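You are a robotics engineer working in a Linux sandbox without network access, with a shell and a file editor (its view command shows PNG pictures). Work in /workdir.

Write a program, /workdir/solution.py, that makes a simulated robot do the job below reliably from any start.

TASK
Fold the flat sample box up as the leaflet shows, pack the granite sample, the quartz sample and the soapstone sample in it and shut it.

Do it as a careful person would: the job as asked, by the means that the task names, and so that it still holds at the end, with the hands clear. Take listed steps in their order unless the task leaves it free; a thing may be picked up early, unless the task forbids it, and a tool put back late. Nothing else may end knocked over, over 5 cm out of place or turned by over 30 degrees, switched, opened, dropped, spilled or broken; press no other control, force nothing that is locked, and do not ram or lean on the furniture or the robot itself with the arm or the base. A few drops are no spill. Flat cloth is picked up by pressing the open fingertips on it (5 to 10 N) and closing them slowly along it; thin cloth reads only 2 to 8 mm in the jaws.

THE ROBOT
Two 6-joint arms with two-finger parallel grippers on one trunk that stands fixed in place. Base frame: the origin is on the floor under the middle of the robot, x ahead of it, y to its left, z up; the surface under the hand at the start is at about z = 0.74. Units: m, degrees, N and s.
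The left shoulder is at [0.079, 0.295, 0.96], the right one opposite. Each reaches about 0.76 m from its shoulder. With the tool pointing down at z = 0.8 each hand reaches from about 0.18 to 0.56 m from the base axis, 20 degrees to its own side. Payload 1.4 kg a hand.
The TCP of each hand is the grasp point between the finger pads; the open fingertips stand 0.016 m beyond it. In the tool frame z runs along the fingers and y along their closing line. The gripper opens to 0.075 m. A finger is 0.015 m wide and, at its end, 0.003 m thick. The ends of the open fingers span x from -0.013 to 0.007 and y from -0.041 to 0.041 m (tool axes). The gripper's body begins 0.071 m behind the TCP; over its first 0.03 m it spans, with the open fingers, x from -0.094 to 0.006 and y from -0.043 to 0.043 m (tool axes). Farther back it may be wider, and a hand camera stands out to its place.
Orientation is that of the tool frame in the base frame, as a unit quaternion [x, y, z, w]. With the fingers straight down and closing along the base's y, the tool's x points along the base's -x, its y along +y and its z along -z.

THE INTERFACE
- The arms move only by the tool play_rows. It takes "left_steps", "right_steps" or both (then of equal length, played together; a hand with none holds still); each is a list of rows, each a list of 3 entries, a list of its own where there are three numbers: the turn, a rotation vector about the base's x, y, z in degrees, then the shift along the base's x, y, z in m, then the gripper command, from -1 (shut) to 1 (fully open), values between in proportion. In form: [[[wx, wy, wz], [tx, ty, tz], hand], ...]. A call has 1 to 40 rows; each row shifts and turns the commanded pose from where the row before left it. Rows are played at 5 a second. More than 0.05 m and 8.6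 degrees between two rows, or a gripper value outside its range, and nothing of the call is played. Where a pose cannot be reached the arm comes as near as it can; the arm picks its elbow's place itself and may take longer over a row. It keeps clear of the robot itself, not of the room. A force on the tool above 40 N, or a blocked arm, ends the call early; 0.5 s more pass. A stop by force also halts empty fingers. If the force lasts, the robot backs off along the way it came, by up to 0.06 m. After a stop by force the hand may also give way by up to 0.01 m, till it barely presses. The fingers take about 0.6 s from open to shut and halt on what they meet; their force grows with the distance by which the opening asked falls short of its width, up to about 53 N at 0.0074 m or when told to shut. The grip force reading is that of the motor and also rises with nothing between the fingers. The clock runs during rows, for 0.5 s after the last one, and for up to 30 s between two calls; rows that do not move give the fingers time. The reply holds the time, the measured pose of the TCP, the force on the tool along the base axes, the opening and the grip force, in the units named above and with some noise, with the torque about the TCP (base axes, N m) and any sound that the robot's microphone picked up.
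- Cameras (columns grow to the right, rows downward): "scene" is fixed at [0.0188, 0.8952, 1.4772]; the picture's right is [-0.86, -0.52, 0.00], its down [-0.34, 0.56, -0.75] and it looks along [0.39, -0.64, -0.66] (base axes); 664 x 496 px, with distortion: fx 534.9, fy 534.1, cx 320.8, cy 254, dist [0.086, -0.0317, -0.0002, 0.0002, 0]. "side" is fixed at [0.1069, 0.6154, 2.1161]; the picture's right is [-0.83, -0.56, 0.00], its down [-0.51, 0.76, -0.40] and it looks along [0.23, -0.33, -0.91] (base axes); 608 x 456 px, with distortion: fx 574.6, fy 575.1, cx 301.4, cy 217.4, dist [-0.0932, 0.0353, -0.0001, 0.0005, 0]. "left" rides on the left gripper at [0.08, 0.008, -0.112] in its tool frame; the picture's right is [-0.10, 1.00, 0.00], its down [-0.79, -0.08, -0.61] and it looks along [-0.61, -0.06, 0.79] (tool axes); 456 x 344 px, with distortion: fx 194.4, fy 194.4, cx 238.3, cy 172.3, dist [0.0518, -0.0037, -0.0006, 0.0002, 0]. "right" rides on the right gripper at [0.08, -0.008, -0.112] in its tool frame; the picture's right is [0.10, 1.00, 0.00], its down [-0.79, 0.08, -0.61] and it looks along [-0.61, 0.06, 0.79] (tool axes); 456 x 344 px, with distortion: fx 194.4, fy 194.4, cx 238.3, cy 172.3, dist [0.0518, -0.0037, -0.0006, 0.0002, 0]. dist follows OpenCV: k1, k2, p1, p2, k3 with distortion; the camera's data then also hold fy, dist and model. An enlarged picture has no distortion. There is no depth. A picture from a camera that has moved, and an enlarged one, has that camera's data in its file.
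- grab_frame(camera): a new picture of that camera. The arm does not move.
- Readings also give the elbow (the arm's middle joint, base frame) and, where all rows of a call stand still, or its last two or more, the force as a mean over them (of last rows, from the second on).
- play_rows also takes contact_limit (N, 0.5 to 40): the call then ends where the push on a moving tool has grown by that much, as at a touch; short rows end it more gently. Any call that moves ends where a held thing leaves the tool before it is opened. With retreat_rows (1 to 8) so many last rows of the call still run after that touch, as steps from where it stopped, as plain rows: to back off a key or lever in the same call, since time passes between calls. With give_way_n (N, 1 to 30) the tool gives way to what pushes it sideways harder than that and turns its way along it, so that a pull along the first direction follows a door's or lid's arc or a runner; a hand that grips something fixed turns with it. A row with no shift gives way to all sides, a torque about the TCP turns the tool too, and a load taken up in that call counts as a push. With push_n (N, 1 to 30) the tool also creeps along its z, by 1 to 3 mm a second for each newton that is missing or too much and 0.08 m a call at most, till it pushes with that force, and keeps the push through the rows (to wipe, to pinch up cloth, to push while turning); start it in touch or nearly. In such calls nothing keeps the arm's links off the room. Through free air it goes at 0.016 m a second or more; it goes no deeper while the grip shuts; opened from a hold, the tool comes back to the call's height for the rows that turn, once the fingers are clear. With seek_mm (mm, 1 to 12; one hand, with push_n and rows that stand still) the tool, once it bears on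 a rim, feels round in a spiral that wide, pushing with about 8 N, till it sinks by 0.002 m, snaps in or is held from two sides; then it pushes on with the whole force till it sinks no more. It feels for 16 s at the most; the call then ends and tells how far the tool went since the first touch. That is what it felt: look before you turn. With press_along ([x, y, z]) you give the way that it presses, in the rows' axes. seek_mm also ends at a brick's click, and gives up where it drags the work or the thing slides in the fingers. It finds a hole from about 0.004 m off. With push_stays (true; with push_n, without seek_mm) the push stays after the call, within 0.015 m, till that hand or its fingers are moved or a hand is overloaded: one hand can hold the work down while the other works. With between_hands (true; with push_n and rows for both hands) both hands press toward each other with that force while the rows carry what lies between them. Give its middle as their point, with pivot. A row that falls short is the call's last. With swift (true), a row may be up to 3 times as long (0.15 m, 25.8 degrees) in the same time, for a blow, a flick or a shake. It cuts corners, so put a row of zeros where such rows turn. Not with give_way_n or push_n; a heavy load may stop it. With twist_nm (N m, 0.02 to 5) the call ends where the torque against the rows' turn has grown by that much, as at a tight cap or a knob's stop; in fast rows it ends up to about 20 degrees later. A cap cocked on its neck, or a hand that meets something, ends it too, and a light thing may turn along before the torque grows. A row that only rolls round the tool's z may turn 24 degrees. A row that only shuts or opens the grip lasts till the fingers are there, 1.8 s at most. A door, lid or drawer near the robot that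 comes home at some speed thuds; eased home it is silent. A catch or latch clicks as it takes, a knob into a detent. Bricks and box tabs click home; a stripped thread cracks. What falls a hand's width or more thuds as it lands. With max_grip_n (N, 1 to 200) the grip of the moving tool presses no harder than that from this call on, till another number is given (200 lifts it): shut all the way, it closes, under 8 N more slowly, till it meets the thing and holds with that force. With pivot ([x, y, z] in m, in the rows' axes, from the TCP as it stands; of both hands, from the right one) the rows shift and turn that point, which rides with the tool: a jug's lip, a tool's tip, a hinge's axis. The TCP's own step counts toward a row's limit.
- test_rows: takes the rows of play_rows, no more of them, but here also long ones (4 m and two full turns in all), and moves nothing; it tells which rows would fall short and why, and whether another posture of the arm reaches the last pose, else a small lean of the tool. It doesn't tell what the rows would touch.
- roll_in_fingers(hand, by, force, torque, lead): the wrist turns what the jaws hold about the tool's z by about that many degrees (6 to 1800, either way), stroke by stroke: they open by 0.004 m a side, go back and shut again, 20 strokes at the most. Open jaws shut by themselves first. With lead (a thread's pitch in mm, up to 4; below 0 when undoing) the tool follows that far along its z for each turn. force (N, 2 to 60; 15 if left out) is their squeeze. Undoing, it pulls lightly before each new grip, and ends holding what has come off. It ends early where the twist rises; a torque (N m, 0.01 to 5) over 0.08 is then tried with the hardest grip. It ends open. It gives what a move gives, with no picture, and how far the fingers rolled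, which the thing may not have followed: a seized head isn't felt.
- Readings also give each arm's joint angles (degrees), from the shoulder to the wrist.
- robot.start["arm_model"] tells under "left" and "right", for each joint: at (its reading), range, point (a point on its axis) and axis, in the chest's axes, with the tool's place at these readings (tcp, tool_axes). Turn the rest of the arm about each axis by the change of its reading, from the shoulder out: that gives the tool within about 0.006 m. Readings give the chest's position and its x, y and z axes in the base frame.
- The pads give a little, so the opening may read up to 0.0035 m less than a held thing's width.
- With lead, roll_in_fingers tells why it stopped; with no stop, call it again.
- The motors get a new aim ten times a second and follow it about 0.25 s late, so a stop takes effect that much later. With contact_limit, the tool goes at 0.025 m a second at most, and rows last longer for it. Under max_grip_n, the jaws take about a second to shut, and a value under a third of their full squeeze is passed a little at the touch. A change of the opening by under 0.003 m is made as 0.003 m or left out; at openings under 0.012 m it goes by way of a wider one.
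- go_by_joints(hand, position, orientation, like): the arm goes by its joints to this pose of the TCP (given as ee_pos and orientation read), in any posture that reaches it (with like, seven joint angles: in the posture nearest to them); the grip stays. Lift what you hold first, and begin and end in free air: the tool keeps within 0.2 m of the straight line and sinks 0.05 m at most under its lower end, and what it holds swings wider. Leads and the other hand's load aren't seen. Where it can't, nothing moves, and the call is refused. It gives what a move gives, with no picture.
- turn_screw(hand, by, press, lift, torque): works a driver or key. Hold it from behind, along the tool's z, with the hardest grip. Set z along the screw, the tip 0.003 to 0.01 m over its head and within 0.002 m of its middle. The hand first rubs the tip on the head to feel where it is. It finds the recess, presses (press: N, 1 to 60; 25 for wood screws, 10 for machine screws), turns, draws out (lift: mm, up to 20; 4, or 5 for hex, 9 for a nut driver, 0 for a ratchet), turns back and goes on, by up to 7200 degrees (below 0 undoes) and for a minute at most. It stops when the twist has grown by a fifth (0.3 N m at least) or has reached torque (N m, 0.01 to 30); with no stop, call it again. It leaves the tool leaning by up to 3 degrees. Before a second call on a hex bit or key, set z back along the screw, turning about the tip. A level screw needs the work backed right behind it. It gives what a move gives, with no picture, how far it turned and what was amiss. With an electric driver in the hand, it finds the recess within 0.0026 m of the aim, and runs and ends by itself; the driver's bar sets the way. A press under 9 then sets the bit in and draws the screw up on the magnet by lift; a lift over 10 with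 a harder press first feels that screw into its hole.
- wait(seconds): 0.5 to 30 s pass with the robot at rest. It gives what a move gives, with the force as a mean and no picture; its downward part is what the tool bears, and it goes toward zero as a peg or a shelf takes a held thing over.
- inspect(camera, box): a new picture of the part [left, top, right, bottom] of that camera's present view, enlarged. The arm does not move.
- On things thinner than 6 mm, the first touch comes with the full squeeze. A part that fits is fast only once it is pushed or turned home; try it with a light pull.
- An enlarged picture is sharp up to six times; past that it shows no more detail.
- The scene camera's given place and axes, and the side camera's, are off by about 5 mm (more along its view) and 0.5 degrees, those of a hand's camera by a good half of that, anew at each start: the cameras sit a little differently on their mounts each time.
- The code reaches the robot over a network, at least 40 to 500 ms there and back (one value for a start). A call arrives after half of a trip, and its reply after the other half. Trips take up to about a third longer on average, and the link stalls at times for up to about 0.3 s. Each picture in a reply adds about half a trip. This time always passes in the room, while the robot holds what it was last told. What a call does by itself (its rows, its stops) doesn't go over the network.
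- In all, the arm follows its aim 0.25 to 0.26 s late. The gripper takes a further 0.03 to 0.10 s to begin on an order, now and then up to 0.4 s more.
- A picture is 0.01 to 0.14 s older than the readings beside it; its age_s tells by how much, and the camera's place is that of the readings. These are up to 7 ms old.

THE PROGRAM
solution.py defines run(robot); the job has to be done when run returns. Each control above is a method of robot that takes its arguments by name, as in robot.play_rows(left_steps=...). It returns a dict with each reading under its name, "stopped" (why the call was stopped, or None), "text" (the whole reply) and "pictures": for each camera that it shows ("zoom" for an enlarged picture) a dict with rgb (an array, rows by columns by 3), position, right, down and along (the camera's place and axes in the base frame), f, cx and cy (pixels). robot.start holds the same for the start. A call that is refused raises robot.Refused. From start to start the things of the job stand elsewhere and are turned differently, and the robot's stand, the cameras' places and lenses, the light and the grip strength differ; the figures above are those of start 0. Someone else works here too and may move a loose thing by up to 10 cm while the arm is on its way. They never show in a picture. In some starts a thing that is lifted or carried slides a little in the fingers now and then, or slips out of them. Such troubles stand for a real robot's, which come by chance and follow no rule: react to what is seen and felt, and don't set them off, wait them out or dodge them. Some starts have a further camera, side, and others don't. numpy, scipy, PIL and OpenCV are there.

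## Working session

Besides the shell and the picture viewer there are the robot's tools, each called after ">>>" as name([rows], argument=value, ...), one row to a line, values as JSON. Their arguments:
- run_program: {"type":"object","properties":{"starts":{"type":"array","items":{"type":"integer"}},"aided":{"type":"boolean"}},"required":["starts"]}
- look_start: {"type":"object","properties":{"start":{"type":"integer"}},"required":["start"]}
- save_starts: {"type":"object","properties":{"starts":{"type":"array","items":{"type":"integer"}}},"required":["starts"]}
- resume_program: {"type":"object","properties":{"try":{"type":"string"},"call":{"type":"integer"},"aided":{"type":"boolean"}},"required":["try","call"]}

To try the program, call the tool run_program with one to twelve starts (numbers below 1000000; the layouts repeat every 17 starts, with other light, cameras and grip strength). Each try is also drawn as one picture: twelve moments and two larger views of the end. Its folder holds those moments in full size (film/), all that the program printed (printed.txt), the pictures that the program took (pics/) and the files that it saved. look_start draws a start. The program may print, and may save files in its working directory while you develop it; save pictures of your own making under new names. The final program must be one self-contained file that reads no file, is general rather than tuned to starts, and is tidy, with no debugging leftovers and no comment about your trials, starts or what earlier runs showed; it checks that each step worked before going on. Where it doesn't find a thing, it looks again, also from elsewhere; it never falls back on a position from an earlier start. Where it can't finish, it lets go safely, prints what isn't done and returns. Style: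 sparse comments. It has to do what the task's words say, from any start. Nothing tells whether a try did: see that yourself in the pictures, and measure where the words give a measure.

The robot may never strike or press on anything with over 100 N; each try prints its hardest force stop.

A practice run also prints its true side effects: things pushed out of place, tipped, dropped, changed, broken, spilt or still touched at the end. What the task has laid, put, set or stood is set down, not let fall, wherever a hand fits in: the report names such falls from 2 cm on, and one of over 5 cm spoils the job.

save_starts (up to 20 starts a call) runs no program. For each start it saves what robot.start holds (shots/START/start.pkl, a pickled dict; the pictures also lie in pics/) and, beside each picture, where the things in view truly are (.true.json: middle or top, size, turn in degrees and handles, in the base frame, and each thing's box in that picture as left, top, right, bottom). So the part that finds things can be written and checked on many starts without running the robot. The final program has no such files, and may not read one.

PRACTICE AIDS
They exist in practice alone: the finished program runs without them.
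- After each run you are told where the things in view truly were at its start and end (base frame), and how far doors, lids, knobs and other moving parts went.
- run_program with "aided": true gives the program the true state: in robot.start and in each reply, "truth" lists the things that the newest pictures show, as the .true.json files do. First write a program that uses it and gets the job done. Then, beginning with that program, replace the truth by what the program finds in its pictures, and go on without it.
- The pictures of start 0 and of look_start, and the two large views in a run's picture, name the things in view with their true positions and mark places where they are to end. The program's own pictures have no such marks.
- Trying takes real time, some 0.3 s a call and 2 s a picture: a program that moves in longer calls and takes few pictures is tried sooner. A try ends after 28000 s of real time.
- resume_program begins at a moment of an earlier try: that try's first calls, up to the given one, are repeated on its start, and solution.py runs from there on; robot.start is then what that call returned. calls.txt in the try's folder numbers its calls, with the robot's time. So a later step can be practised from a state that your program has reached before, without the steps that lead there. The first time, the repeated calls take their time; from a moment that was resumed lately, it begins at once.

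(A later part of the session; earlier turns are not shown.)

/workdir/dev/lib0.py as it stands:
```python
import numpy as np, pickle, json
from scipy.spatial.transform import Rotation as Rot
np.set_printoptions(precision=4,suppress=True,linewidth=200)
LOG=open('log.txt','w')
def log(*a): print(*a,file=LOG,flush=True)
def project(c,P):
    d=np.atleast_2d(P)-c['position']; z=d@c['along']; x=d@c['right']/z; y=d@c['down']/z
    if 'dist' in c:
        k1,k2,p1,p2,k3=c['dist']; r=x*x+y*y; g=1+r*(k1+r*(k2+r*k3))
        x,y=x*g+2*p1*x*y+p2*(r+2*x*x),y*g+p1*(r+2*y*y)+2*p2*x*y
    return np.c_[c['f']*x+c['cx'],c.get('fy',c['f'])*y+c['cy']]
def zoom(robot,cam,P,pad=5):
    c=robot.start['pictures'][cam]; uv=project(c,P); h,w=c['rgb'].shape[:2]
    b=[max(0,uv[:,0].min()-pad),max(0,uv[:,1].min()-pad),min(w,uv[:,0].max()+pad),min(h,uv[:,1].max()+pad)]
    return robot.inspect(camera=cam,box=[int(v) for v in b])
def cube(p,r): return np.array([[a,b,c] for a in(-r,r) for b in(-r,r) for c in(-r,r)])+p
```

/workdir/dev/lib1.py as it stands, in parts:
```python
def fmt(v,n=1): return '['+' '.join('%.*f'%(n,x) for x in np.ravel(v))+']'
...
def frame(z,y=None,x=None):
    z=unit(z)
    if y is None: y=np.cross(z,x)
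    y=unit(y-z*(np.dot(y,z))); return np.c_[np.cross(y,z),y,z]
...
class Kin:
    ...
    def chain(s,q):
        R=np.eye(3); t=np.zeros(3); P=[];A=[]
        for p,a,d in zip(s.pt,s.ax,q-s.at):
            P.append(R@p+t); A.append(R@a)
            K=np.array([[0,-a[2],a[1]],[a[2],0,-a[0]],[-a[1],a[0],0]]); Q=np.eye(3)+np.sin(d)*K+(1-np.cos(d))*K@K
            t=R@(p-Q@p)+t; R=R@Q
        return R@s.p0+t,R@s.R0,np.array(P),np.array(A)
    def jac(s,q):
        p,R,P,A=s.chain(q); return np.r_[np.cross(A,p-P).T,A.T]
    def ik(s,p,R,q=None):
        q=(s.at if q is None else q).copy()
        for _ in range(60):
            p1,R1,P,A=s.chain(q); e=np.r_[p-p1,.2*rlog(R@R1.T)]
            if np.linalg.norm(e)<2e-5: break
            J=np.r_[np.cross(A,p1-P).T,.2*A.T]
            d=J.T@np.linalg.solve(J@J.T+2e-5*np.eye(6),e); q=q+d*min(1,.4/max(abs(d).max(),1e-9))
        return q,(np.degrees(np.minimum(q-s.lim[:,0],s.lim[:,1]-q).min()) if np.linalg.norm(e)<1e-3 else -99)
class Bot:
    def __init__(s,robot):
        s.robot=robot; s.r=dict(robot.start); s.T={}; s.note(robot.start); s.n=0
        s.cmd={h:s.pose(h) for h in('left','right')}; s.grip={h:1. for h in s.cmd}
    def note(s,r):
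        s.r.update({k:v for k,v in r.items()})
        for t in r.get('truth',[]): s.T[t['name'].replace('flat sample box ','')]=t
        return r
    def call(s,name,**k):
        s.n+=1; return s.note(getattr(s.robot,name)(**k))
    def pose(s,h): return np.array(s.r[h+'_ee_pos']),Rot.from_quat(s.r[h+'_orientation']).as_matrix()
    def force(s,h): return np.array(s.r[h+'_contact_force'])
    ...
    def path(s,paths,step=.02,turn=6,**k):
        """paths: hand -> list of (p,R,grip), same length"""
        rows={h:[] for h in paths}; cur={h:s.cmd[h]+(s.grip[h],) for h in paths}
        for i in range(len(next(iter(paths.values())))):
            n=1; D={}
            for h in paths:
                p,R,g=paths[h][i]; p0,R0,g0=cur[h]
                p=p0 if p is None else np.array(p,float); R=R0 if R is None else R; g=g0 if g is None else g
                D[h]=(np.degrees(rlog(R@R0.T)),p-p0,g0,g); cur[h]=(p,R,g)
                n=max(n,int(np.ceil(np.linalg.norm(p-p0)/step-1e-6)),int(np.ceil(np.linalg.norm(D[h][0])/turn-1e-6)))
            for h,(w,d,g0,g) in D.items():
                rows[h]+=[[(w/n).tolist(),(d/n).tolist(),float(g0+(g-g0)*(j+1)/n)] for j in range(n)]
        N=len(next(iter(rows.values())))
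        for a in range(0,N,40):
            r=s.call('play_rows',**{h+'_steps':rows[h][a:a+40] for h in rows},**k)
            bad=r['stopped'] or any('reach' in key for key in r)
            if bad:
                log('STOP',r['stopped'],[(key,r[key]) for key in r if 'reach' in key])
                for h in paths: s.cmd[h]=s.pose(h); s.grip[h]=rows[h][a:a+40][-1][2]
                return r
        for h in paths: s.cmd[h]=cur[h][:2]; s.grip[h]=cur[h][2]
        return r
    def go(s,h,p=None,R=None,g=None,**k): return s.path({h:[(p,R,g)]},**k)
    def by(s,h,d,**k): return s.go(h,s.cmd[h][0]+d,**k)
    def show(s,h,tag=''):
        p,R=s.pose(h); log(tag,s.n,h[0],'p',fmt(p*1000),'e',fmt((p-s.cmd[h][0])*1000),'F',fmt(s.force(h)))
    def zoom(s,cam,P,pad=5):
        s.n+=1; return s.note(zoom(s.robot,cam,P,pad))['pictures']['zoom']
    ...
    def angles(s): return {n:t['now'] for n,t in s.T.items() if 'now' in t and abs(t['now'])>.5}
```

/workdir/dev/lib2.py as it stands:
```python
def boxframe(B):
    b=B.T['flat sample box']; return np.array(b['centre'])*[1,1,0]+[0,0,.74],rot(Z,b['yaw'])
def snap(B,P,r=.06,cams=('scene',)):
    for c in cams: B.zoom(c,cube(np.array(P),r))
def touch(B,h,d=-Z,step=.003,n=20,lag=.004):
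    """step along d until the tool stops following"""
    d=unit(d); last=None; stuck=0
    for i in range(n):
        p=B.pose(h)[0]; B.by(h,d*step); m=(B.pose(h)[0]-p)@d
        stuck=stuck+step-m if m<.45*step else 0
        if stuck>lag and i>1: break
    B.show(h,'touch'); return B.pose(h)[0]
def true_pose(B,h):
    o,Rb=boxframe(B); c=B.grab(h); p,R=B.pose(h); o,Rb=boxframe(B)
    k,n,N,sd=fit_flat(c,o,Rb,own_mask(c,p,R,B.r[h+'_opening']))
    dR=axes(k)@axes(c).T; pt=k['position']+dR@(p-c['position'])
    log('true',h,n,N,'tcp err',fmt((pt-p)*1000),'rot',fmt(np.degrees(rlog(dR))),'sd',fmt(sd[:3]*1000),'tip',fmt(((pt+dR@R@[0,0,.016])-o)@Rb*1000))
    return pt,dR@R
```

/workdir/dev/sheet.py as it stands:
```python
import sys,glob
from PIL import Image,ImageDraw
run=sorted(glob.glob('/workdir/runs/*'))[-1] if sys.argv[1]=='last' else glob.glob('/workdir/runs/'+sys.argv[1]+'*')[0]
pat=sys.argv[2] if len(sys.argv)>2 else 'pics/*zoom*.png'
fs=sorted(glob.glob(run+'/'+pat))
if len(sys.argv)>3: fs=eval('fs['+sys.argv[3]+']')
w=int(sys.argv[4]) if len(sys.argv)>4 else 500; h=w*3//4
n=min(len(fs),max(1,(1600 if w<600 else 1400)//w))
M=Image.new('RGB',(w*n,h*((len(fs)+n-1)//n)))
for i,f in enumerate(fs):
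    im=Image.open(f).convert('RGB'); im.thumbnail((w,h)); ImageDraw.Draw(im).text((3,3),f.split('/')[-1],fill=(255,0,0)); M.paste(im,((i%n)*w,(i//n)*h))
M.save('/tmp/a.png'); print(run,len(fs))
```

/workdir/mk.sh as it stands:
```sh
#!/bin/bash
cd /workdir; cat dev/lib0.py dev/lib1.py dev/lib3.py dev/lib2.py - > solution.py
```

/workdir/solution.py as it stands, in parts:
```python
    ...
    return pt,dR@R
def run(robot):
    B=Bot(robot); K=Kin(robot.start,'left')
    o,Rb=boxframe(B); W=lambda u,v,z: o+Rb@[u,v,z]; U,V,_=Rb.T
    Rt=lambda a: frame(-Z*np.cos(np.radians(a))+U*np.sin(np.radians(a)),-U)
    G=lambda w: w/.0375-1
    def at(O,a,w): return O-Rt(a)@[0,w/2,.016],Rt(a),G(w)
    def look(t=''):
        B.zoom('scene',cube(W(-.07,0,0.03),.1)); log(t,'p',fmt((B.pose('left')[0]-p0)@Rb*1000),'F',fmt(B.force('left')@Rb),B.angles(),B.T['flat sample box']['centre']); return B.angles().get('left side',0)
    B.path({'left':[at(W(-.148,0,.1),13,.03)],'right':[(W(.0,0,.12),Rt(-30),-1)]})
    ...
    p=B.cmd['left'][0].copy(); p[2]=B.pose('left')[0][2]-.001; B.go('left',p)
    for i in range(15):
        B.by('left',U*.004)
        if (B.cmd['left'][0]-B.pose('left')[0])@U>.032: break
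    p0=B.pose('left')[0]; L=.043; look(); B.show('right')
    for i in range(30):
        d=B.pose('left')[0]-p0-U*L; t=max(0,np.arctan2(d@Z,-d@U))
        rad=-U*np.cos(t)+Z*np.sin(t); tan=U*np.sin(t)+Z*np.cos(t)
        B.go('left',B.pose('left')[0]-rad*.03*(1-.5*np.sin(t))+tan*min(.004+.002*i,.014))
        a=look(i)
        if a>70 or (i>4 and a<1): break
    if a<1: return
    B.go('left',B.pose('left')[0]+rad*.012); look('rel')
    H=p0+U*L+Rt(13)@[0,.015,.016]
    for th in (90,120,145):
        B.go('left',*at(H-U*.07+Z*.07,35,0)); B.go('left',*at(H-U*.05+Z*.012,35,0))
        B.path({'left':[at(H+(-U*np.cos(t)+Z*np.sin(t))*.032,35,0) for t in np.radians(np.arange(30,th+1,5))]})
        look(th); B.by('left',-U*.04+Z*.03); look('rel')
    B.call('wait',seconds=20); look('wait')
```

>>> run_program(starts=[12], aided=true)

```text
start 12: the program ran to its end; ended at 127 s after 109 calls; force stops 0; side effects: sample box is still touched; picture: runs/012_start12/film.png
truly, at the start (base frame, m): flat sample box middle [0.352, 0.138, 0.741], turned -81.0 degrees; granite sample middle [0.375, -0.08, 0.764], turned -4.0 degrees; flat sample box inside top [0.354, 0.138, 0.743], turned -81.0 degrees; quartz sample middle [0.453, -0.089, 0.764], turned -9.0 degrees; soapstone sample middle [0.53, -0.097, 0.764], turned -5.0 degrees; stone sample board middle [0.453, -0.089, 0.747], turned -6.0 degrees; flat sample box right front ear middle [0.268, 0.004, 0.741], turned to 0.0 degrees (shut 90.0, open 0.0); flat sample box right side middle [0.371, 0.021, 0.741], turned to 0.0 degrees (shut 90.0, open 0.0); flat sample box front wall middle [0.25, 0.121, 0.741], turned to -0.0 degrees (shut 90.0, open 0.0); flat sample box wall top middle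 [0.226, 0.117, 0.741], turned to -0.0 degrees (shut 90.0, open 0.0); flat sample box inner wall middle [0.202, 0.113, 0.741], turned to -0.0 degrees (shut 90.0, open 0.0); flat sample box left side middle [0.333, 0.254, 0.741], turned to 0.0 degrees (shut 90.0, open 0.0); flat sample box right back ear middle [0.473, 0.038, 0.741], turned to 0.0 degrees (shut 90.0, open 0.0); flat sample box left front ear middle [0.229, 0.237, 0.741], turned to 0.0 degrees (shut 90.0, open 0.0); flat sample box back wall middle [0.454, 0.154, 0.741], turned to -0.0 degrees (shut 90.0, open 0.0); flat sample box left back ear middle [0.435, 0.27, 0.741], turned to 0.0 degrees (shut 90.0, open 0.0)
truly, at the end (base frame, m): flat sample box middle [0.356, 0.151, 0.741], turned -81.0 degrees; granite sample middle [0.375, -0.08, 0.764], turned -4.0 degrees; flat sample box inside top [0.358, 0.151, 0.743], turned -81.0 degrees; quartz sample middle [0.453, -0.089, 0.764], turned -9.0 degrees; soapstone sample middle [0.53, -0.097, 0.764], turned -5.0 degrees; flat sample box left side middle [0.337, 0.267, 0.742], turned to 0.9 degrees (shut 90.0, open 0.0); flat sample box back wall middle [0.458, 0.168, 0.741], turned to 0.0 degrees (shut 90.0, open 0.0); flat sample box right side middle [0.375, 0.034, 0.742], turned to 0.0 degrees (shut 90.0, open 0.0); flat sample box front wall middle [0.254, 0.134, 0.741], turned to -0.0 degrees (shut 90.0, open 0.0); flat sample box left front ear middle [0.233, 0.25, 0.742], turned to 0.0 degrees (shut 90.0, open 0.0); flat sample box left back ear middle [0.438, 0.284, 0.742], turned to 0.0 degrees (shut 90.0, open 0.0); flat sample box wall top middle [0.229, 0.13, 0.742], turned to -0.0 degrees (shut 90.0, open 0.0); flat sample box right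 back ear middle [0.476, 0.051, 0.742], turned to 0.0 degrees (shut 90.0, open 0.0); flat sample box right front ear middle [0.271, 0.017, 0.742], turned to -0.0 degrees (shut 90.0, open 0.0); flat sample box inner wall middle [0.205, 0.126, 0.742], turned to -0.0 degrees (shut 90.0, open 0.0); flat sample box lid middle [0.555, 0.184, 0.741], turned to -0.0 degrees (shut 90.0, open 0.0)
truly, parts that move: flat sample box right front ear turns from 90 (shut) to 0 (open) degrees: 0 at the start, 0 to 0 on the way, -0 at the end; flat sample box right side turns from 90 (shut) to 0 (open) degrees: 0 at the start, 0 to 0 on the way, 0 at the end; flat sample box front wall turns from 90 (shut) to 0 (open) degrees: -0 at the start, -0 to -0 on the way, -0 at the end; flat sample box wall top turns from 90 (shut) to 0 (open) degrees: -0 at the start, -0 to -0 on the way, -0 at the end; flat sample box inner wall turns from 90 (shut) to 0 (open) degrees: -0 at the start, -0 to -0 on the way, -0 at the end; flat sample box left side turns from 90 (shut) to 0 (open) degrees: 0 at the start, 0 to 5.7 on the way, 0.9 at the end; flat sample box right back ear turns from 90 (shut) to 0 (open) degrees: 0 at the start, 0 to 0 on the way, 0 at the end; flat sample box left front ear turns from 90 (shut) to 0 (open) degrees: 0 at the start, 0 to 0 on the way, 0 at the end
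```

```bash
cd /workdir; cat $(ls -d runs/* | tail -1)/log.txt
```

```text
touch 7 r p [356.0 138.6 763.8] e [4.0 0.6 12.8] F [-0.7 -1.8 3.6]
touch 14 l p [333.2 275.2 758.0] e [2.6 1.9 8.0] F [-1.1 1.3 7.8]
 15 r p [359.4 146.7 760.2] e [7.4 8.7 49.2] F [-4.0 -5.9 12.5]
 p [0.0 0.0 0.0] F [-10.9 -3.0 4.8] {} [0.355, 0.148, 0.741]
 27 r p [359.4 146.8 760.2] e [7.4 8.8 49.2] F [-2.5 -6.9 13.7]
0 p [-0.6 0.1 0.7] F [-9.0 -2.8 1.0] {} [0.355, 0.148, 0.741]
1 p [-0.8 0.0 0.9] F [-6.8 -2.2 0.1] {'left side': 0.6} [0.355, 0.148, 0.741]
2 p [-0.8 -0.1 1.7] F [-6.7 -2.4 -0.6] {'left side': 1.6} [0.355, 0.148, 0.741]
3 p [-0.9 -0.3 2.1] F [-5.8 -1.1 -1.5] {'left side': 1.7} [0.355, 0.148, 0.741]
4 p [-0.9 -0.3 2.3] F [-7.0 0.8 -3.0] {'left side': 1.9} [0.355, 0.148, 0.741]
5 p [-0.7 -0.4 3.0] F [-6.5 0.6 -3.7] {'left side': 2.8} [0.355, 0.148, 0.741]
6 p [-1.0 -0.3 3.7] F [-5.5 1.2 -2.4] {'left side': 3.7} [0.355, 0.148, 0.741]
7 p [-0.9 -0.2 3.7] F [-5.9 0.5 -3.6] {'left side': 3.8} [0.355, 0.148, 0.741]
8 p [-0.8 -0.2 3.8] F [-6.7 0.6 -3.9] {'left side': 4.0} [0.355, 0.148, 0.741]
9 p [-0.8 -0.2 3.9] F [-6.2 0.2 -3.8] {'left side': 4.1} [0.355, 0.148, 0.741]
10 p [-0.8 -0.2 4.0] F [-7.2 0.6 -3.6] {'left side': 4.2} [0.355, 0.148, 0.741]
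11 p [-0.8 -0.2 4.0] F [-7.0 -0.1 -3.8] {'left side': 4.3} [0.355, 0.148, 0.741]
12 p [-0.8 -0.1 4.1] F [-6.7 -0.2 -2.6] {'left side': 4.4} [0.355, 0.148, 0.741]
13 p [-0.5 -0.2 4.3] F [-7.4 0.7 -4.1] {'left side': 4.6} [0.355, 0.148, 0.741]
14 p [-0.5 -0.1 4.4] F [-7.0 0.3 -2.9] {'left side': 4.7} [0.355, 0.148, 0.741]
15 p [-0.5 -0.1 4.4] F [-7.7 0.5 -3.3] {'left side': 4.8} [0.355, 0.148, 0.741]
16 p [-0.4 -0.1 4.5] F [-6.5 -0.2 -2.3] {'left side': 4.9} [0.355, 0.148, 0.741]
17 p [-0.4 -0.0 4.5] F [-7.2 0.1 -3.1] {'left side': 5.0} [0.355, 0.148, 0.741]
18 p [-0.4 -0.0 4.6] F [-7.5 0.2 -2.0] {'left side': 5.1} [0.355, 0.148, 0.741]
19 p [-0.4 -0.0 4.6] F [-8.3 0.3 -2.6] {'left side': 5.1} [0.355, 0.148, 0.741]
20 p [-0.4 -0.0 4.7] F [-7.4 0.3 -3.2] {'left side': 5.2} [0.355, 0.148, 0.741]
21 p [-0.4 0.1 4.7] F [-6.9 -0.2 -2.1] {'left side': 5.3} [0.355, 0.148, 0.741]
22 p [-0.4 0.1 4.7] F [-7.5 -0.5 -4.0] {'left side': 5.3} [0.355, 0.148, 0.741]
23 p [-0.4 0.1 4.8] F [-8.4 0.0 -2.0] {'left side': 5.4} [0.355, 0.148, 0.741]
24 p [-0.3 0.0 4.8] F [-6.7 0.6 -3.3] {'left side': 5.4} [0.356, 0.148, 0.741]
25 p [-0.5 0.1 4.8] F [-6.9 0.1 -1.9] {'left side': 5.5} [0.356, 0.148, 0.741]
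26 p [-0.5 0.1 4.8] F [-7.4 0.9 -2.4] {'left side': 5.5} [0.356, 0.148, 0.741]
27 p [-0.5 0.1 4.8] F [-7.2 -0.3 -3.6] {'left side': 5.6} [0.356, 0.148, 0.741]
28 p [-0.5 0.1 4.9] F [-7.2 0.1 -3.0] {'left side': 5.6} [0.356, 0.148, 0.741]
29 p [-0.5 0.1 4.9] F [-7.0 0.3 -2.6] {'left side': 5.7} [0.356, 0.148, 0.741]
rel p [-12.2 1.9 6.4] F [0.3 1.3 0.9] {'left side': 0.9} [0.356, 0.148, 0.741]
90 p [20.0 -1.6 22.5] F [-0.9 2.0 -1.3] {'left side': 0.9} [0.356, 0.149, 0.741]
rel p [-16.6 -5.6 50.0] F [1.8 -1.9 -0.9] {'left side': 0.9} [0.356, 0.149, 0.741]
120 p [34.8 0.2 20.1] F [-0.6 0.3 0.0] {'left side': 0.9} [0.356, 0.149, 0.741]
rel p [-0.6 -5.2 45.8] F [1.5 -0.3 -2.1] {'left side': 0.9} [0.356, 0.149, 0.741]
145 p [45.9 2.9 14.7] F [-1.4 0.5 1.1] {'left side': 0.9} [0.356, 0.15, 0.741]
rel p [9.1 -4.8 36.6] F [0.0 0.2 -3.0] {'left side': 0.9} [0.356, 0.15, 0.741]
wait p [8.7 -3.0 37.6] F [0.6 0.5 -1.5] {'left side': 0.9} [0.356, 0.151, 0.741]
```

```bash
cd /workdir; python3 - <<'E'
s=open('dev/lib1.py').read()
s=s.replace("""        for h in paths: s.cmd[h]=cur[h][:2]; s.grip[h]=cur[h][2]
""","""        for h in paths: s.cmd[h]=cur[h][:2]; s.grip[h]=cur[h][2]
        REC.append((dict(s.cmd),{k:v for k,v in r.items() if k not in('pictures','truth','text')})); pickle.dump(REC,open('rec.pkl','wb'))
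""").replace("class Bot:","REC=[]\nclass Bot:")
open('dev/lib1.py','w').write(s)
old=open('solution.py').read(); body=old[old.index('def run(robot)'):]
body=body.replace("tan*min(.004+.002*i,.014)","tan*min(.006+.003*i,.033)").replace("rad*.03*(1-.5*np.sin(t))","rad*.035").replace("if a<1: return","if a<60: return")
open('/tmp/body.py','w').write(body)
E
./mk.sh < /tmp/body.py
```

```text
(no output)
```

>>> run_program(starts=[12], aided=true)

```text
start 12: the program ran to its end; ended at 75 s after 87 calls; force stops 0; side effects: sample box is still touched; picture: runs/013_start12/film.png
truly, at the start (base frame, m): flat sample box middle [0.352, 0.138, 0.741], turned -81.0 degrees; granite sample middle [0.375, -0.08, 0.764], turned -4.0 degrees; flat sample box inside top [0.354, 0.138, 0.743], turned -81.0 degrees; quartz sample middle [0.453, -0.089, 0.764], turned -9.0 degrees; soapstone sample middle [0.53, -0.097, 0.764], turned -5.0 degrees; stone sample board middle [0.453, -0.089, 0.747], turned -6.0 degrees; flat sample box right front ear middle [0.268, 0.004, 0.741], turned to 0.0 degrees (shut 90.0, open 0.0); flat sample box right side middle [0.371, 0.021, 0.741], turned to 0.0 degrees (shut 90.0, open 0.0); flat sample box front wall middle [0.25, 0.121, 0.741], turned to -0.0 degrees (shut 90.0, open 0.0); flat sample box wall top middle [0.226, 0.117, 0.741], turned to -0.0 degrees (shut 90.0, open 0.0); flat sample box inner wall middle [0.202, 0.113, 0.741], turned to -0.0 degrees (shut 90.0, open 0.0); flat sample box left side middle [0.333, 0.254, 0.741], turned to 0.0 degrees (shut 90.0, open 0.0); flat sample box right back ear middle [0.473, 0.038, 0.741], turned to 0.0 degrees (shut 90.0, open 0.0); flat sample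 box left front ear middle [0.229, 0.237, 0.741], turned to 0.0 degrees (shut 90.0, open 0.0); flat sample box back wall middle [0.454, 0.154, 0.741], turned to -0.0 degrees (shut 90.0, open 0.0); flat sample box left back ear middle [0.435, 0.27, 0.741], turned to 0.0 degrees (shut 90.0, open 0.0)
truly, at the end (base frame, m): flat sample box middle [0.356, 0.148, 0.741], turned -80.0 degrees; granite sample middle [0.375, -0.08, 0.764], turned -4.0 degrees; flat sample box inside top [0.358, 0.148, 0.743], turned -80.0 degrees; quartz sample middle [0.453, -0.089, 0.764], turned -9.0 degrees; soapstone sample middle [0.53, -0.097, 0.764], turned -5.0 degrees; flat sample box left side middle [0.336, 0.264, 0.742], turned to 2.5 degrees (shut 90.0, open 0.0); flat sample box back wall middle [0.458, 0.165, 0.741], turned to 0.0 degrees (shut 90.0, open 0.0); flat sample box right side middle [0.376, 0.031, 0.742], turned to 0.0 degrees (shut 90.0, open 0.0); flat sample box front wall middle [0.254, 0.13, 0.742], turned to 0.0 degrees (shut 90.0, open 0.0); flat sample box left front ear middle [0.232, 0.246, 0.742], turned to 0.0 degrees (shut 90.0, open 0.0); flat sample box left back ear middle [0.437, 0.281, 0.742], turned to 0.0 degrees (shut 90.0, open 0.0); flat sample box wall top middle [0.23, 0.126, 0.742], turned to -0.0 degrees (shut 90.0, open 0.0); flat sample box right back ear middle [0.477, 0.049, 0.742], turned to 0.0 degrees (shut 90.0, open 0.0); flat sample box right front ear middle [0.272, 0.014, 0.742], turned to 0.0 degrees (shut 90.0, open 0.0); flat sample box inner wall middle [0.206, 0.122, 0.742], turned to -0.0 degrees (shut 90.0, open 0.0); flat sample box lid middle [0.554, 0.182, 0.742], turned to -0.0 degrees (shut 90.0, open 0.0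)
truly, parts that move: flat sample box right front ear turns from 90 (shut) to 0 (open) degrees: 0 at the start, 0 to 0 on the way, 0 at the end; flat sample box right side turns from 90 (shut) to 0 (open) degrees: 0 at the start, 0 to 0 on the way, 0 at the end; flat sample box front wall turns from 90 (shut) to 0 (open) degrees: -0 at the start, -0 to -0 on the way, 0 at the end; flat sample box wall top turns from 90 (shut) to 0 (open) degrees: -0 at the start, -0 to -0 on the way, -0 at the end; flat sample box inner wall turns from 90 (shut) to 0 (open) degrees: -0 at the start, -0 to -0 on the way, -0 at the end; flat sample box left side turns from 90 (shut) to 0 (open) degrees: 0 at the start, 0 to 16 on the way, 2.5 at the end; flat sample box right back ear turns from 90 (shut) to 0 (open) degrees: 0 at the start, 0 to 0 on the way, 0 at the end; flat sample box left front ear turns from 90 (shut) to 0 (open) degrees: 0 at the start, 0 to 0 on the way, 0 at the end
```

```bash
cd /workdir; cat $(ls -d runs/* | tail -1)/log.txt; cat > /tmp/g.py <<'E'
import os,glob; os.chdir('/tmp')
for i in (0,1): exec(open(f'/workdir/dev/lib{i}.py').read())
st=pickle.load(open('/workdir/shots/12/start.pkl','rb')); rec=pickle.load(open(sorted(glob.glob('/workdir/runs/*'))[-1]+'/rec.pkl','rb'))
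for h in('left','right'):
    K=Kin(st,h); D=[];T=[]
    for cmd,r in rec:
        p=np.array(r[h+'_ee_pos']); R=Rot.from_quat(r[h+'_orientation']).as_matrix(); q=np.radians(r[h+'_joint angles'])[K.keep]
        q=K.ik(p,R,q)[0]; qc=K.ik(*cmd[h],q)[0]; D.append(q-qc); T.append(K.jac(q).T@np.r_[r[h+'_contact_force'],r[h+'_moment']])
    D=np.array(D);T=np.array(T)
    for j in range(6):
        A=np.c_[D[:,j],np.ones(len(D))]; x=np.linalg.lstsq(A,T[:,j],rcond=None)[0]
        print(h,j+1,'kp %.1f off %.2f res %.2f range %.1f..%.1f deg'%(*x,np.std(A@x-T[:,j]),*np.degrees([D[:,j].min(),D[:,j].max()])))
E
python3 /tmp/g.py
```

```text
touch 7 r p [356.5 138.8 763.9] e [4.5 0.8 12.9] F [-1.2 -2.0 3.2]
touch 14 l p [333.5 275.2 758.0] e [2.9 1.9 8.0] F [-1.2 1.3 7.7]
 15 r p [359.8 146.9 760.2] e [7.8 8.9 49.2] F [-4.7 -7.1 13.5]
 p [0.0 0.0 0.0] F [-11.3 -2.9 5.3] {} [0.355, 0.148, 0.741]
 27 r p [359.8 147.1 760.2] e [7.8 9.1 49.2] F [-3.7 -7.0 13.2]
0 p [0.0 0.1 1.2] F [-9.9 -4.0 0.9] {'left side': 1.1} [0.355, 0.148, 0.741]
1 p [0.1 0.2 2.2] F [-9.4 -0.4 -1.2] {'left side': 2.1} [0.355, 0.148, 0.741]
2 p [0.2 0.2 3.2] F [-10.0 -0.2 -0.6] {'left side': 3.2} [0.355, 0.148, 0.741]
3 p [0.3 0.1 3.7] F [-9.9 1.8 -3.3] {'left side': 3.6} [0.355, 0.148, 0.741]
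4 p [0.2 -0.2 5.8] F [-8.7 1.7 -5.3] {'left side': 6.2} [0.355, 0.148, 0.741]
5 p [0.9 -0.0 8.6] F [-9.3 1.1 -3.8] {'left side': 9.9} [0.355, 0.148, 0.741]
6 p [1.8 -0.4 10.5] F [-9.8 0.8 -5.3] {'left side': 12.9} [0.355, 0.148, 0.741]
7 p [2.8 -0.2 12.9] F [-10.8 0.7 -4.8] {'left side': 16.0} [0.355, 0.148, 0.741]
8 p [35.5 -6.3 20.2] F [0.6 0.7 -2.1] {'left side': 2.5} [0.356, 0.147, 0.741]
9 p [71.7 -3.0 4.9] F [-3.2 -0.7 6.1] {'left side': 2.5} [0.356, 0.147, 0.741]
10 p [64.5 -0.8 3.6] F [0.4 -1.2 25.1] {'left side': 2.5} [0.356, 0.147, 0.741]
11 p [62.8 -0.5 4.1] F [2.4 -2.2 25.3] {'left side': 2.5} [0.356, 0.147, 0.741]
12 p [62.8 -0.4 4.1] F [0.8 -1.9 25.6] {'left side': 2.5} [0.356, 0.147, 0.741]
13 p [62.8 -0.4 4.1] F [1.6 -3.0 24.8] {'left side': 2.5} [0.356, 0.147, 0.741]
14 p [62.7 -0.4 4.1] F [1.2 -2.3 25.1] {'left side': 2.5} [0.356, 0.147, 0.741]
15 p [62.8 -0.4 4.0] F [0.5 -3.2 26.9] {'left side': 2.5} [0.356, 0.147, 0.741]
16 p [62.7 -0.4 4.0] F [1.0 -3.2 26.6] {'left side': 2.5} [0.356, 0.147, 0.741]
17 p [62.7 -0.4 4.0] F [0.9 -2.6 26.5] {'left side': 2.5} [0.356, 0.147, 0.741]
18 p [62.6 -0.3 4.0] F [0.5 -3.1 26.8] {'left side': 2.5} [0.356, 0.147, 0.741]
19 p [62.6 -0.3 4.0] F [0.4 -3.8 26.6] {'left side': 2.5} [0.356, 0.147, 0.741]
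20 p [62.6 -0.3 4.0] F [0.7 -3.9 26.3] {'left side': 2.5} [0.356, 0.147, 0.741]
21 p [62.5 -0.3 4.0] F [0.2 -2.3 26.9] {'left side': 2.5} [0.356, 0.148, 0.741]
22 p [62.5 -0.3 4.0] F [0.7 -3.2 25.2] {'left side': 2.5} [0.356, 0.148, 0.741]
23 p [62.4 -0.3 4.1] F [0.1 -2.4 25.5] {'left side': 2.5} [0.356, 0.148, 0.741]
24 p [62.4 -0.2 4.0] F [0.5 -2.9 25.0] {'left side': 2.5} [0.356, 0.148, 0.741]
25 p [62.3 -0.2 4.0] F [1.0 -4.1 25.8] {'left side': 2.5} [0.356, 0.148, 0.741]
26 p [62.3 -0.2 4.0] F [0.5 -2.9 25.8] {'left side': 2.5} [0.356, 0.148, 0.741]
27 p [62.3 -0.2 4.0] F [0.5 -2.7 26.8] {'left side': 2.5} [0.356, 0.148, 0.741]
28 p [62.3 -0.3 3.9] F [1.1 -3.0 26.1] {'left side': 2.5} [0.356, 0.148, 0.741]
29 p [62.2 -0.2 3.9] F [1.2 -2.5 26.1] {'left side': 2.5} [0.356, 0.148, 0.741]
left 1 kp 66.6 off 0.02 res 0.17 range -2.3..0.6 deg
left 2 kp 74.8 off 0.01 res 0.49 range -5.0..1.9 deg
left 3 kp 72.5 off 0.24 res 0.39 range -2.2..0.9 deg
left 4 kp 9.8 off 0.24 res 0.32 range -0.3..6.7 deg
left 5 kp 11.7 off -0.03 res 0.14 range -8.4..8.9 deg
left 6 kp 10.8 off 0.03 res 0.05 range -2.7..2.4 deg
right 1 kp 54.6 off 0.02 res 0.36 range -1.1..-0.2 deg
right 2 kp 71.7 off 0.55 res 0.40 range -4.7..-0.8 deg
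right 3 kp 74.1 off 0.12 res 0.36 range -1.3..1.1 deg
right 4 kp 13.8 off 0.11 res 0.32 range 0.2..3.3 deg
right 5 kp 10.3 off -0.23 res 0.14 range -4.4..0.7 deg
right 6 kp 51.8 off 0.15 res 0.05 range -0.3..-0.0 deg
```

```bash
cd /workdir; cat >> dev/lib2.py <<'E'
KP=np.array([80,80,80,10,10,10.])
def loaded(K,p,R,F,c=None,q0=None,M=(0,0,0)):
    """command pose that leaves the tool at p,R while it pushes with F at the point c"""
    q=K.ik(p,R,q0)[0]; c=p if c is None else c
    tau=K.jac(q).T@np.r_[F,np.cross(c-p,F)+M]
    return K.chain(q+tau/KP)[:2]
E
./mk.sh <<'E'
def run(robot):
    B=Bot(robot); K=Kin(robot.start,'left'); KR=Kin(robot.start,'right')
    o,Rb=boxframe(B); W=lambda u,v,z: o+Rb@[u,v,z]; U,V,_=Rb.T
    Rt=lambda a: frame(-Z*np.cos(np.radians(a))+U*np.sin(np.radians(a)),-U)
    G=lambda w: w/.0375-1
    def at(O,a,w,F=None):
        p=O-Rt(a)@[0,w/2,.016]
        return (p,Rt(a),G(w)) if F is None else (*loaded(K,p,Rt(a),F,O),G(w))
    def tip(): p,R=B.pose('left'); return p+R@[0,B.r['left_opening']/2,.016]
    def look(t=''):
        B.zoom('scene',cube(W(-.07,0,0.03),.1)); log(t,'p',fmt((tip()-p0)@Rb*1000),'F',fmt(B.force('left')@Rb),B.angles(),B.T['flat sample box']['centre']); return B.angles().get('left side',0)
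    B.path({'left':[at(W(-.146,0,.1),10,.03)],'right':[(W(.0,0,.12),Rt(-30),-1)]})
    B.path({'left':[at(W(-.146,0,.012),10,.03)],'right':[(W(.0,0,.026),Rt(-30),-1)]})
    for h in('right','left'): touch(B,h)
    ph,Rh=B.pose('right'); hold=lambda F: (*loaded(KR,ph,Rh,F,ph+Rh[:,2]*.016),-1)
    B.go('right',*hold(-Z*20)); B.show('right')
    p0=tip(); B.go('left',*at(p0,10,.03)); B.go('left',*at(p0+U*.008,10,.03,U*4-Z),step=.004); p0=tip(); look()
    L=.043
    B.path({'left':[at(p0,10,.03,U*16)],'right':[hold(-Z*20-U*8)]},step=.01); look(); p0=tip()
    for th in range(5,61,5):
        t=np.radians(th); rad=-U*np.cos(t)+Z*np.sin(t); tan=U*np.sin(t)+Z*np.cos(t)
        B.go('left',*at(p0+U*L+rad*L,10,.03,-rad*16+tan*min(3+.3*th,7)),step=.004)
        a=look(th)
        if th>10 and a<th/3: B.by('left',Z*.05); return
    B.go('left',*at(p0+U*L+rad*(L+.006),10,.03),step=.005); look('rel')
    H=p0+U*L
    for th in (90,120,145):
        B.go('left',*at(H-U*.07+Z*.07,35,0)); B.go('left',*at(H-U*.05+Z*.01,35,0))
        B.path({'left':[at(H+(-U*np.cos(t)+Z*np.sin(t))*.034-U*.003,35,0,(U*np.sin(t)+Z*np.cos(t))*(7 if t>.7 else 0)) for t in np.radians(np.arange(20,th+1,5))]},step=.008)
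        look(th); B.go('left',*at(tip()-U*.04+Z*.03,35,0)); look('rel')
    B.call('wait',seconds=20); look('wait')
E
```

```text
(no output)
```

>>> run_program(starts=[12], aided=true)

```text
start 12: the program ran to its end; ended at 33 s after 27 calls; force stops 0; side effects: sample box is still touched; picture: runs/014_start12/film.png
truly, at the start (base frame, m): flat sample box middle [0.352, 0.138, 0.741], turned -81.0 degrees; granite sample middle [0.375, -0.08, 0.764], turned -4.0 degrees; flat sample box inside top [0.354, 0.138, 0.743], turned -81.0 degrees; quartz sample middle [0.453, -0.089, 0.764], turned -9.0 degrees; soapstone sample middle [0.53, -0.097, 0.764], turned -5.0 degrees; stone sample board middle [0.453, -0.089, 0.747], turned -6.0 degrees; flat sample box right front ear middle [0.268, 0.004, 0.741], turned to 0.0 degrees (shut 90.0, open 0.0); flat sample box right side middle [0.371, 0.021, 0.741], turned to 0.0 degrees (shut 90.0, open 0.0); flat sample box front wall middle [0.25, 0.121, 0.741], turned to -0.0 degrees (shut 90.0, open 0.0); flat sample box wall top middle [0.226, 0.117, 0.741], turned to -0.0 degrees (shut 90.0, open 0.0); flat sample box inner wall middle [0.202, 0.113, 0.741], turned to -0.0 degrees (shut 90.0, open 0.0); flat sample box left side middle [0.333, 0.254, 0.741], turned to 0.0 degrees (shut 90.0, open 0.0); flat sample box right back ear middle [0.473, 0.038, 0.741], turned to 0.0 degrees (shut 90.0, open 0.0); flat sample box left front ear middle [0.229, 0.237, 0.741], turned to 0.0 degrees (shut 90.0, open 0.0); flat sample box back wall middle [0.454, 0.154, 0.741], turned to -0.0 degrees (shut 90.0, open 0.0); flat sample box left back ear middle [0.435, 0.27, 0.741], turned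 to 0.0 degrees (shut 90.0, open 0.0)
truly, at the end (base frame, m): flat sample box middle [0.354, 0.132, 0.741], turned -80.0 degrees; granite sample middle [0.375, -0.08, 0.764], turned -4.0 degrees; flat sample box inside top [0.356, 0.132, 0.743], turned -80.0 degrees; quartz sample middle [0.453, -0.089, 0.764], turned -9.0 degrees; soapstone sample middle [0.53, -0.097, 0.764], turned -5.0 degrees; flat sample box back wall middle [0.456, 0.15, 0.742], turned to 0.0 degrees (shut 90.0, open 0.0); flat sample box right side middle [0.374, 0.015, 0.742], turned to 0.0 degrees (shut 90.0, open 0.0); flat sample box front wall middle [0.252, 0.114, 0.742], turned to 0.1 degrees (shut 90.0, open 0.0); flat sample box left side middle [0.334, 0.248, 0.741], turned to 0.0 degrees (shut 90.0, open 0.0); flat sample box wall top middle [0.228, 0.11, 0.742], turned to -0.0 degrees (shut 90.0, open 0.0); flat sample box right back ear middle [0.475, 0.033, 0.742], turned to 0.1 degrees (shut 90.0, open 0.0); flat sample box left back ear middle [0.435, 0.266, 0.742], turned to 0.0 degrees (shut 90.0, open 0.0); flat sample box right front ear middle [0.271, -0.002, 0.742], turned to 0.0 degrees (shut 90.0, open 0.0); flat sample box inner wall middle [0.204, 0.106, 0.742], turned to -0.0 degrees (shut 90.0, open 0.0); flat sample box left front ear middle [0.23, 0.23, 0.742], turned to 0.1 degrees (shut 90.0, open 0.0); flat sample box lid middle [0.552, 0.166, 0.742], turned to -0.0 degrees (shut 90.0, open 0.0)
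truly, parts that move: flat sample box right front ear turns from 90 (shut) to 0 (open) degrees: 0 at the start, 0 to 0 on the way, 0 at the end; flat sample box right side turns from 90 (shut) to 0 (open) degrees: 0 at the start, 0 to 0 on the way, 0 at the end; flat sample box front wall turns from 90 (shut) to 0 (open) degrees: -0 at the start, -0 to 0.1 on the way, 0.1 at the end; flat sample box wall top turns from 90 (shut) to 0 (open) degrees: -0 at the start, -0 to -0 on the way, -0 at the end; flat sample box inner wall turns from 90 (shut) to 0 (open) degrees: -0 at the start, -0 to -0 on the way, -0 at the end; flat sample box left side turns from 90 (shut) to 0 (open) degrees: 0 at the start, 0 to 0.7 on the way, 0 at the end; flat sample box right back ear turns from 90 (shut) to 0 (open) degrees: 0 at the start, 0 to 0.1 on the way, 0.1 at the end; flat sample box left front ear turns from 90 (shut) to 0 (open) degrees: 0 at the start, 0 to 0.1 on the way, 0.1 at the end
```

```bash
cd /workdir; cat $(ls -d runs/* | tail -1)/log.txt
```

```text
touch 7 r p [356.3 138.7 763.9] e [4.3 0.7 12.9] F [-2.3 -2.2 3.2]
touch 14 l p [333.8 270.8 757.4] e [2.8 0.4 8.0] F [-0.6 1.0 6.8]
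 15 r p [354.4 135.3 757.7] e [28.9 70.1 84.2] F [0.2 2.2 17.7]
 p [0.0 0.0 0.0] F [-5.0 -1.8 1.5] {} [0.352, 0.138, 0.741]
 p [9.6 -0.9 1.3] F [-12.9 -1.0 0.0] {'left side': 0.7} [0.354, 0.132, 0.741]
5 p [71.4 5.8 20.4] F [-1.2 -2.0 -1.1] {} [0.354, 0.132, 0.741]
10 p [74.4 8.0 26.3] F [-0.6 2.2 -2.1] {} [0.354, 0.132, 0.741]
15 p [78.2 7.7 29.9] F [-0.6 -0.1 -2.3] {} [0.354, 0.132, 0.741]
```

```bash
cd /workdir; ./mk.sh <<'E'
def run(robot):
    B=Bot(robot); K=Kin(robot.start,'left'); KR=Kin(robot.start,'right')
    o,Rb=boxframe(B); W=lambda u,v,z: o+Rb@[u,v,z]; U,V,_=Rb.T
    Rt=lambda a: frame(-Z*np.cos(np.radians(a))-V*np.sin(np.radians(a)),-V)
    RR=frame(-Z*np.cos(.5)-U*np.sin(.5),-U)
    G=lambda w: w/.0375-1
    def at(O,a,w,F=None):
        p=O-Rt(a)@[0,-w/2,.016]
        return (p,Rt(a),G(w)) if F is None else (*loaded(K,p,Rt(a),F,O),G(w))
    def tip(): p,R=B.pose('left'); return p+R@[0,-B.r['left_opening']/2,.016]
    def look(t=''):
        B.zoom('scene',cube(W(-.11,0.1,0.02),.06)); log(t,'p',fmt((tip()-p0)@Rb*1000),'F',fmt(B.force('left')@Rb),B.angles(),B.T['flat sample box']['centre']); return B.angles().get('left back ear',0)
    log(K.ik(*at(W(-.122,.135,.01),10,.03)[:2]))
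    B.path({'left':[at(W(-.122,.130,.1),10,.03)],'right':[(W(.0,0,.12),RR,-1)]})
    B.path({'left':[at(W(-.124,.130,.012),10,.03)],'right':[(W(.0,0,.026),RR,-1)]})
    for h in('right','left'): touch(B,h)
    ph,Rh=B.pose('right'); hold=lambda F: (*loaded(KR,ph,Rh,F,ph+Rh[:,2]*.016),-1)
    B.go('right',*hold(-Z*12)); B.show('right')
    p0=tip(); look(); B.go('left',*at(p0,10,.03)); B.go('left',*at(p0-V*.008,10,.03,-V*5-Z),step=.004); p0=tip(); look()
    L=.049
    for th in range(5,61,5):
        t=np.radians(th); rad=V*np.cos(t)+Z*np.sin(t); tan=-V*np.sin(t)+Z*np.cos(t)
        B.go('left',*at(p0-V*L+rad*L,10,.03,-rad*6+tan*2.5),step=.004)
        if th%10: continue
        a=look(th)
        if th>10 and a<th/3: B.by('left',Z*.05); return
    B.go('left',*at(p0-V*L+rad*(L+.01),10,.03),step=.005); look('rel')
    H=p0-V*L
    for th in (90,120,150):
        B.go('left',*at(H+V*.06+Z*.07,10,0)); B.go('left',*at(H+V*.055+Z*.012,10,0))
        B.path({'left':[at(H+(V*np.cos(t)+Z*np.sin(t))*.04+V*.003,10,0,(-V*np.sin(t)+Z*np.cos(t))*(2 if t>.7 else 0)) for t in np.radians(np.arange(20,th+1,5))]},step=.008)
        look(th); B.go('left',*at(tip()+V*.05+Z*.04,10,0)); look('rel')
    B.call('wait',seconds=20); look('wait')
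E
```

```text
(no output)
```

>>> run_program(starts=[12], aided=true)

```text
start 12: the program ran to its end; ended at 99 s after 60 calls; force stops 0; side effects: sample box is still touched; picture: runs/015_start12/film.png
truly, at the start (base frame, m): flat sample box middle [0.352, 0.138, 0.741], turned -81.0 degrees; granite sample middle [0.375, -0.08, 0.764], turned -4.0 degrees; flat sample box inside top [0.354, 0.138, 0.743], turned -81.0 degrees; quartz sample middle [0.453, -0.089, 0.764], turned -9.0 degrees; soapstone sample middle [0.53, -0.097, 0.764], turned -5.0 degrees; stone sample board middle [0.453, -0.089, 0.747], turned -6.0 degrees; flat sample box right front ear middle [0.268, 0.004, 0.741], turned to 0.0 degrees (shut 90.0, open 0.0); flat sample box right side middle [0.371, 0.021, 0.741], turned to 0.0 degrees (shut 90.0, open 0.0); flat sample box front wall middle [0.25, 0.121, 0.741], turned to -0.0 degrees (shut 90.0, open 0.0); flat sample box wall top middle [0.226, 0.117, 0.741], turned to -0.0 degrees (shut 90.0, open 0.0); flat sample box inner wall middle [0.202, 0.113, 0.741], turned to -0.0 degrees (shut 90.0, open 0.0); flat sample box left side middle [0.333, 0.254, 0.741], turned to 0.0 degrees (shut 90.0, open 0.0); flat sample box right back ear middle [0.473, 0.038, 0.741], turned to 0.0 degrees (shut 90.0, open 0.0); flat sample box left front ear middle [0.229, 0.237, 0.741], turned to 0.0 degrees (shut 90.0, open 0.0); flat sample box back wall middle [0.454, 0.154, 0.741], turned to -0.0 degrees (shut 90.0, open 0.0); flat sample box left back ear middle [0.435, 0.27, 0.741], turned to 0.0 degrees (shut 90.0, open 0.0)
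truly, at the end (base frame, m): flat sample box middle [0.344, 0.131, 0.741], turned -75.0 degrees; granite sample middle [0.375, -0.081, 0.764], turned -4.0 degrees; flat sample box inside top [0.345, 0.132, 0.743], turned -75.0 degrees; quartz sample middle [0.453, -0.089, 0.764], turned -9.0 degrees; soapstone sample middle [0.53, -0.097, 0.764], turned -5.0 degrees; flat sample box left back ear middle [0.411, 0.271, 0.751], turned to 22.8 degrees (shut 90.0, open 0.0); flat sample box back wall middle [0.444, 0.158, 0.741], turned to 0.0 degrees (shut 90.0, open 0.0); flat sample box right side middle [0.374, 0.017, 0.741], turned to 0.0 degrees (shut 90.0, open 0.0); flat sample box front wall middle [0.244, 0.105, 0.742], turned to 0.0 degrees (shut 90.0, open 0.0); flat sample box left lid wing middle [0.513, 0.288, 0.742], turned to 0.0 degrees (shut 90.0, open 0.0); flat sample box left side middle [0.313, 0.245, 0.741], turned to 0.0 degrees (shut 90.0, open 0.0); flat sample box wall top middle [0.22, 0.098, 0.742], turned to -0.0 degrees (shut 90.0, open 0.0); flat sample box right back ear middle [0.473, 0.044, 0.742], turned to 0.1 degrees (shut 90.0, open 0.0); flat sample box right front ear middle [0.272, -0.01, 0.742], turned to 0.0 degrees (shut 90.0, open 0.0); flat sample box inner wall middle [0.196, 0.092, 0.742], turned to -0.0 degrees (shut 90.0, open 0.0); flat sample box lid middle [0.538, 0.183, 0.741], turned to -0.0 degrees (shut 90.0, open 0.0)
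truly, parts that move: flat sample box right front ear turns from 90 (shut) to 0 (open) degrees: 0 at the start, 0 to 0 on the way, 0 at the end; flat sample box right side turns from 90 (shut) to 0 (open) degrees: 0 at the start, 0 to 0 on the way, 0 at the end; flat sample box front wall turns from 90 (shut) to 0 (open) degrees: -0 at the start, -0 to -0 on the way, 0 at the end; flat sample box wall top turns from 90 (shut) to 0 (open) degrees: -0 at the start, -0 to -0 on the way, -0 at the end; flat sample box inner wall turns from 90 (shut) to 0 (open) degrees: -0 at the start, -0 to -0 on the way, -0 at the end; flat sample box left side turns from 90 (shut) to 0 (open) degrees: 0 at the start, 0 to 0 on the way, 0 at the end; flat sample box right back ear turns from 90 (shut) to 0 (open) degrees: 0 at the start, 0 to 0.1 on the way, 0.1 at the end; flat sample box left front ear turns from 90 (shut) to 0 (open) degrees: 0 at the start, 0 to 0 on the way, 0 at the end
```

```bash
cd /workdir; cat $(ls -d runs/* | tail -1)/log.txt;  python3 dev/sheet.py last 'pics/*zoom*.png' ::2 400
```

```text
(array([-0.0621,  0.832 ,  1.5338,  0.9497,  1.5543,  1.6647]), np.float64(22.617382203230356))
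touch 7 r p [356.1 138.4 763.8] e [4.1 0.4 12.8] F [-0.7 -1.7 3.3]
touch 15 l p [452.5 279.4 757.4] e [3.3 0.5 11.0] F [0.8 0.7 5.2]
 16 r p [354.7 137.2 760.4] e [15.4 40.4 53.4] F [4.8 3.9 11.8]
 p [0.0 0.0 0.0] F [-1.0 1.7 2.5] {} [0.352, 0.138, 0.741]
 p [0.0 0.0 0.0] F [-0.2 7.4 1.1] {} [0.352, 0.138, 0.741]
10 p [-3.0 -16.7 3.0] F [-0.4 4.8 -1.7] {'left back ear': 2.9} [0.346, 0.131, 0.741]
20 p [-4.0 -19.9 12.1] F [-0.8 7.1 -1.0] {'left back ear': 13.4} [0.345, 0.131, 0.741]
30 p [-4.6 -22.6 18.1] F [-0.9 6.5 -0.2] {'left back ear': 20.5} [0.345, 0.131, 0.741]
40 p [-4.9 -26.1 24.3] F [-0.9 7.2 0.2] {'left back ear': 28.5} [0.344, 0.131, 0.741]
50 p [-4.8 -30.0 29.6] F [0.2 6.6 1.7] {'left back ear': 35.9} [0.344, 0.131, 0.741]
60 p [-4.5 -37.1 37.8] F [-0.7 7.0 2.7] {'left back ear': 48.4} [0.344, 0.131, 0.741]
rel p [-3.4 -25.3 47.1] F [-0.4 -1.0 -1.5] {'left back ear': 22.8} [0.344, 0.131, 0.741]
90 p [-3.4 -64.1 36.6] F [-0.6 3.4 -0.8] {'left back ear': 22.8} [0.344, 0.131, 0.741]
rel p [-2.1 -13.0 78.4] F [-0.2 -6.5 0.9] {'left back ear': 22.8} [0.344, 0.131, 0.741]
120 p [-4.1 -82.6 29.4] F [-0.9 3.5 -0.3] {'left back ear': 22.8} [0.344, 0.131, 0.741]
rel p [-2.7 -31.8 72.5] F [0.2 -6.2 0.7] {'left back ear': 22.8} [0.344, 0.131, 0.741]
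150 p [-4.4 -88.5 16.2] F [0.1 2.2 -0.3] {'left back ear': 22.8} [0.344, 0.131, 0.741]
rel p [-4.7 -37.9 57.8] F [-0.7 -2.8 0.9] {'left back ear': 22.8} [0.344, 0.131, 0.741]
wait p [-5.2 -36.4 58.0] F [-0.2 -1.8 0.4] {'left back ear': 22.8} [0.344, 0.131, 0.741]
/workdir/runs/015_start12 8
```

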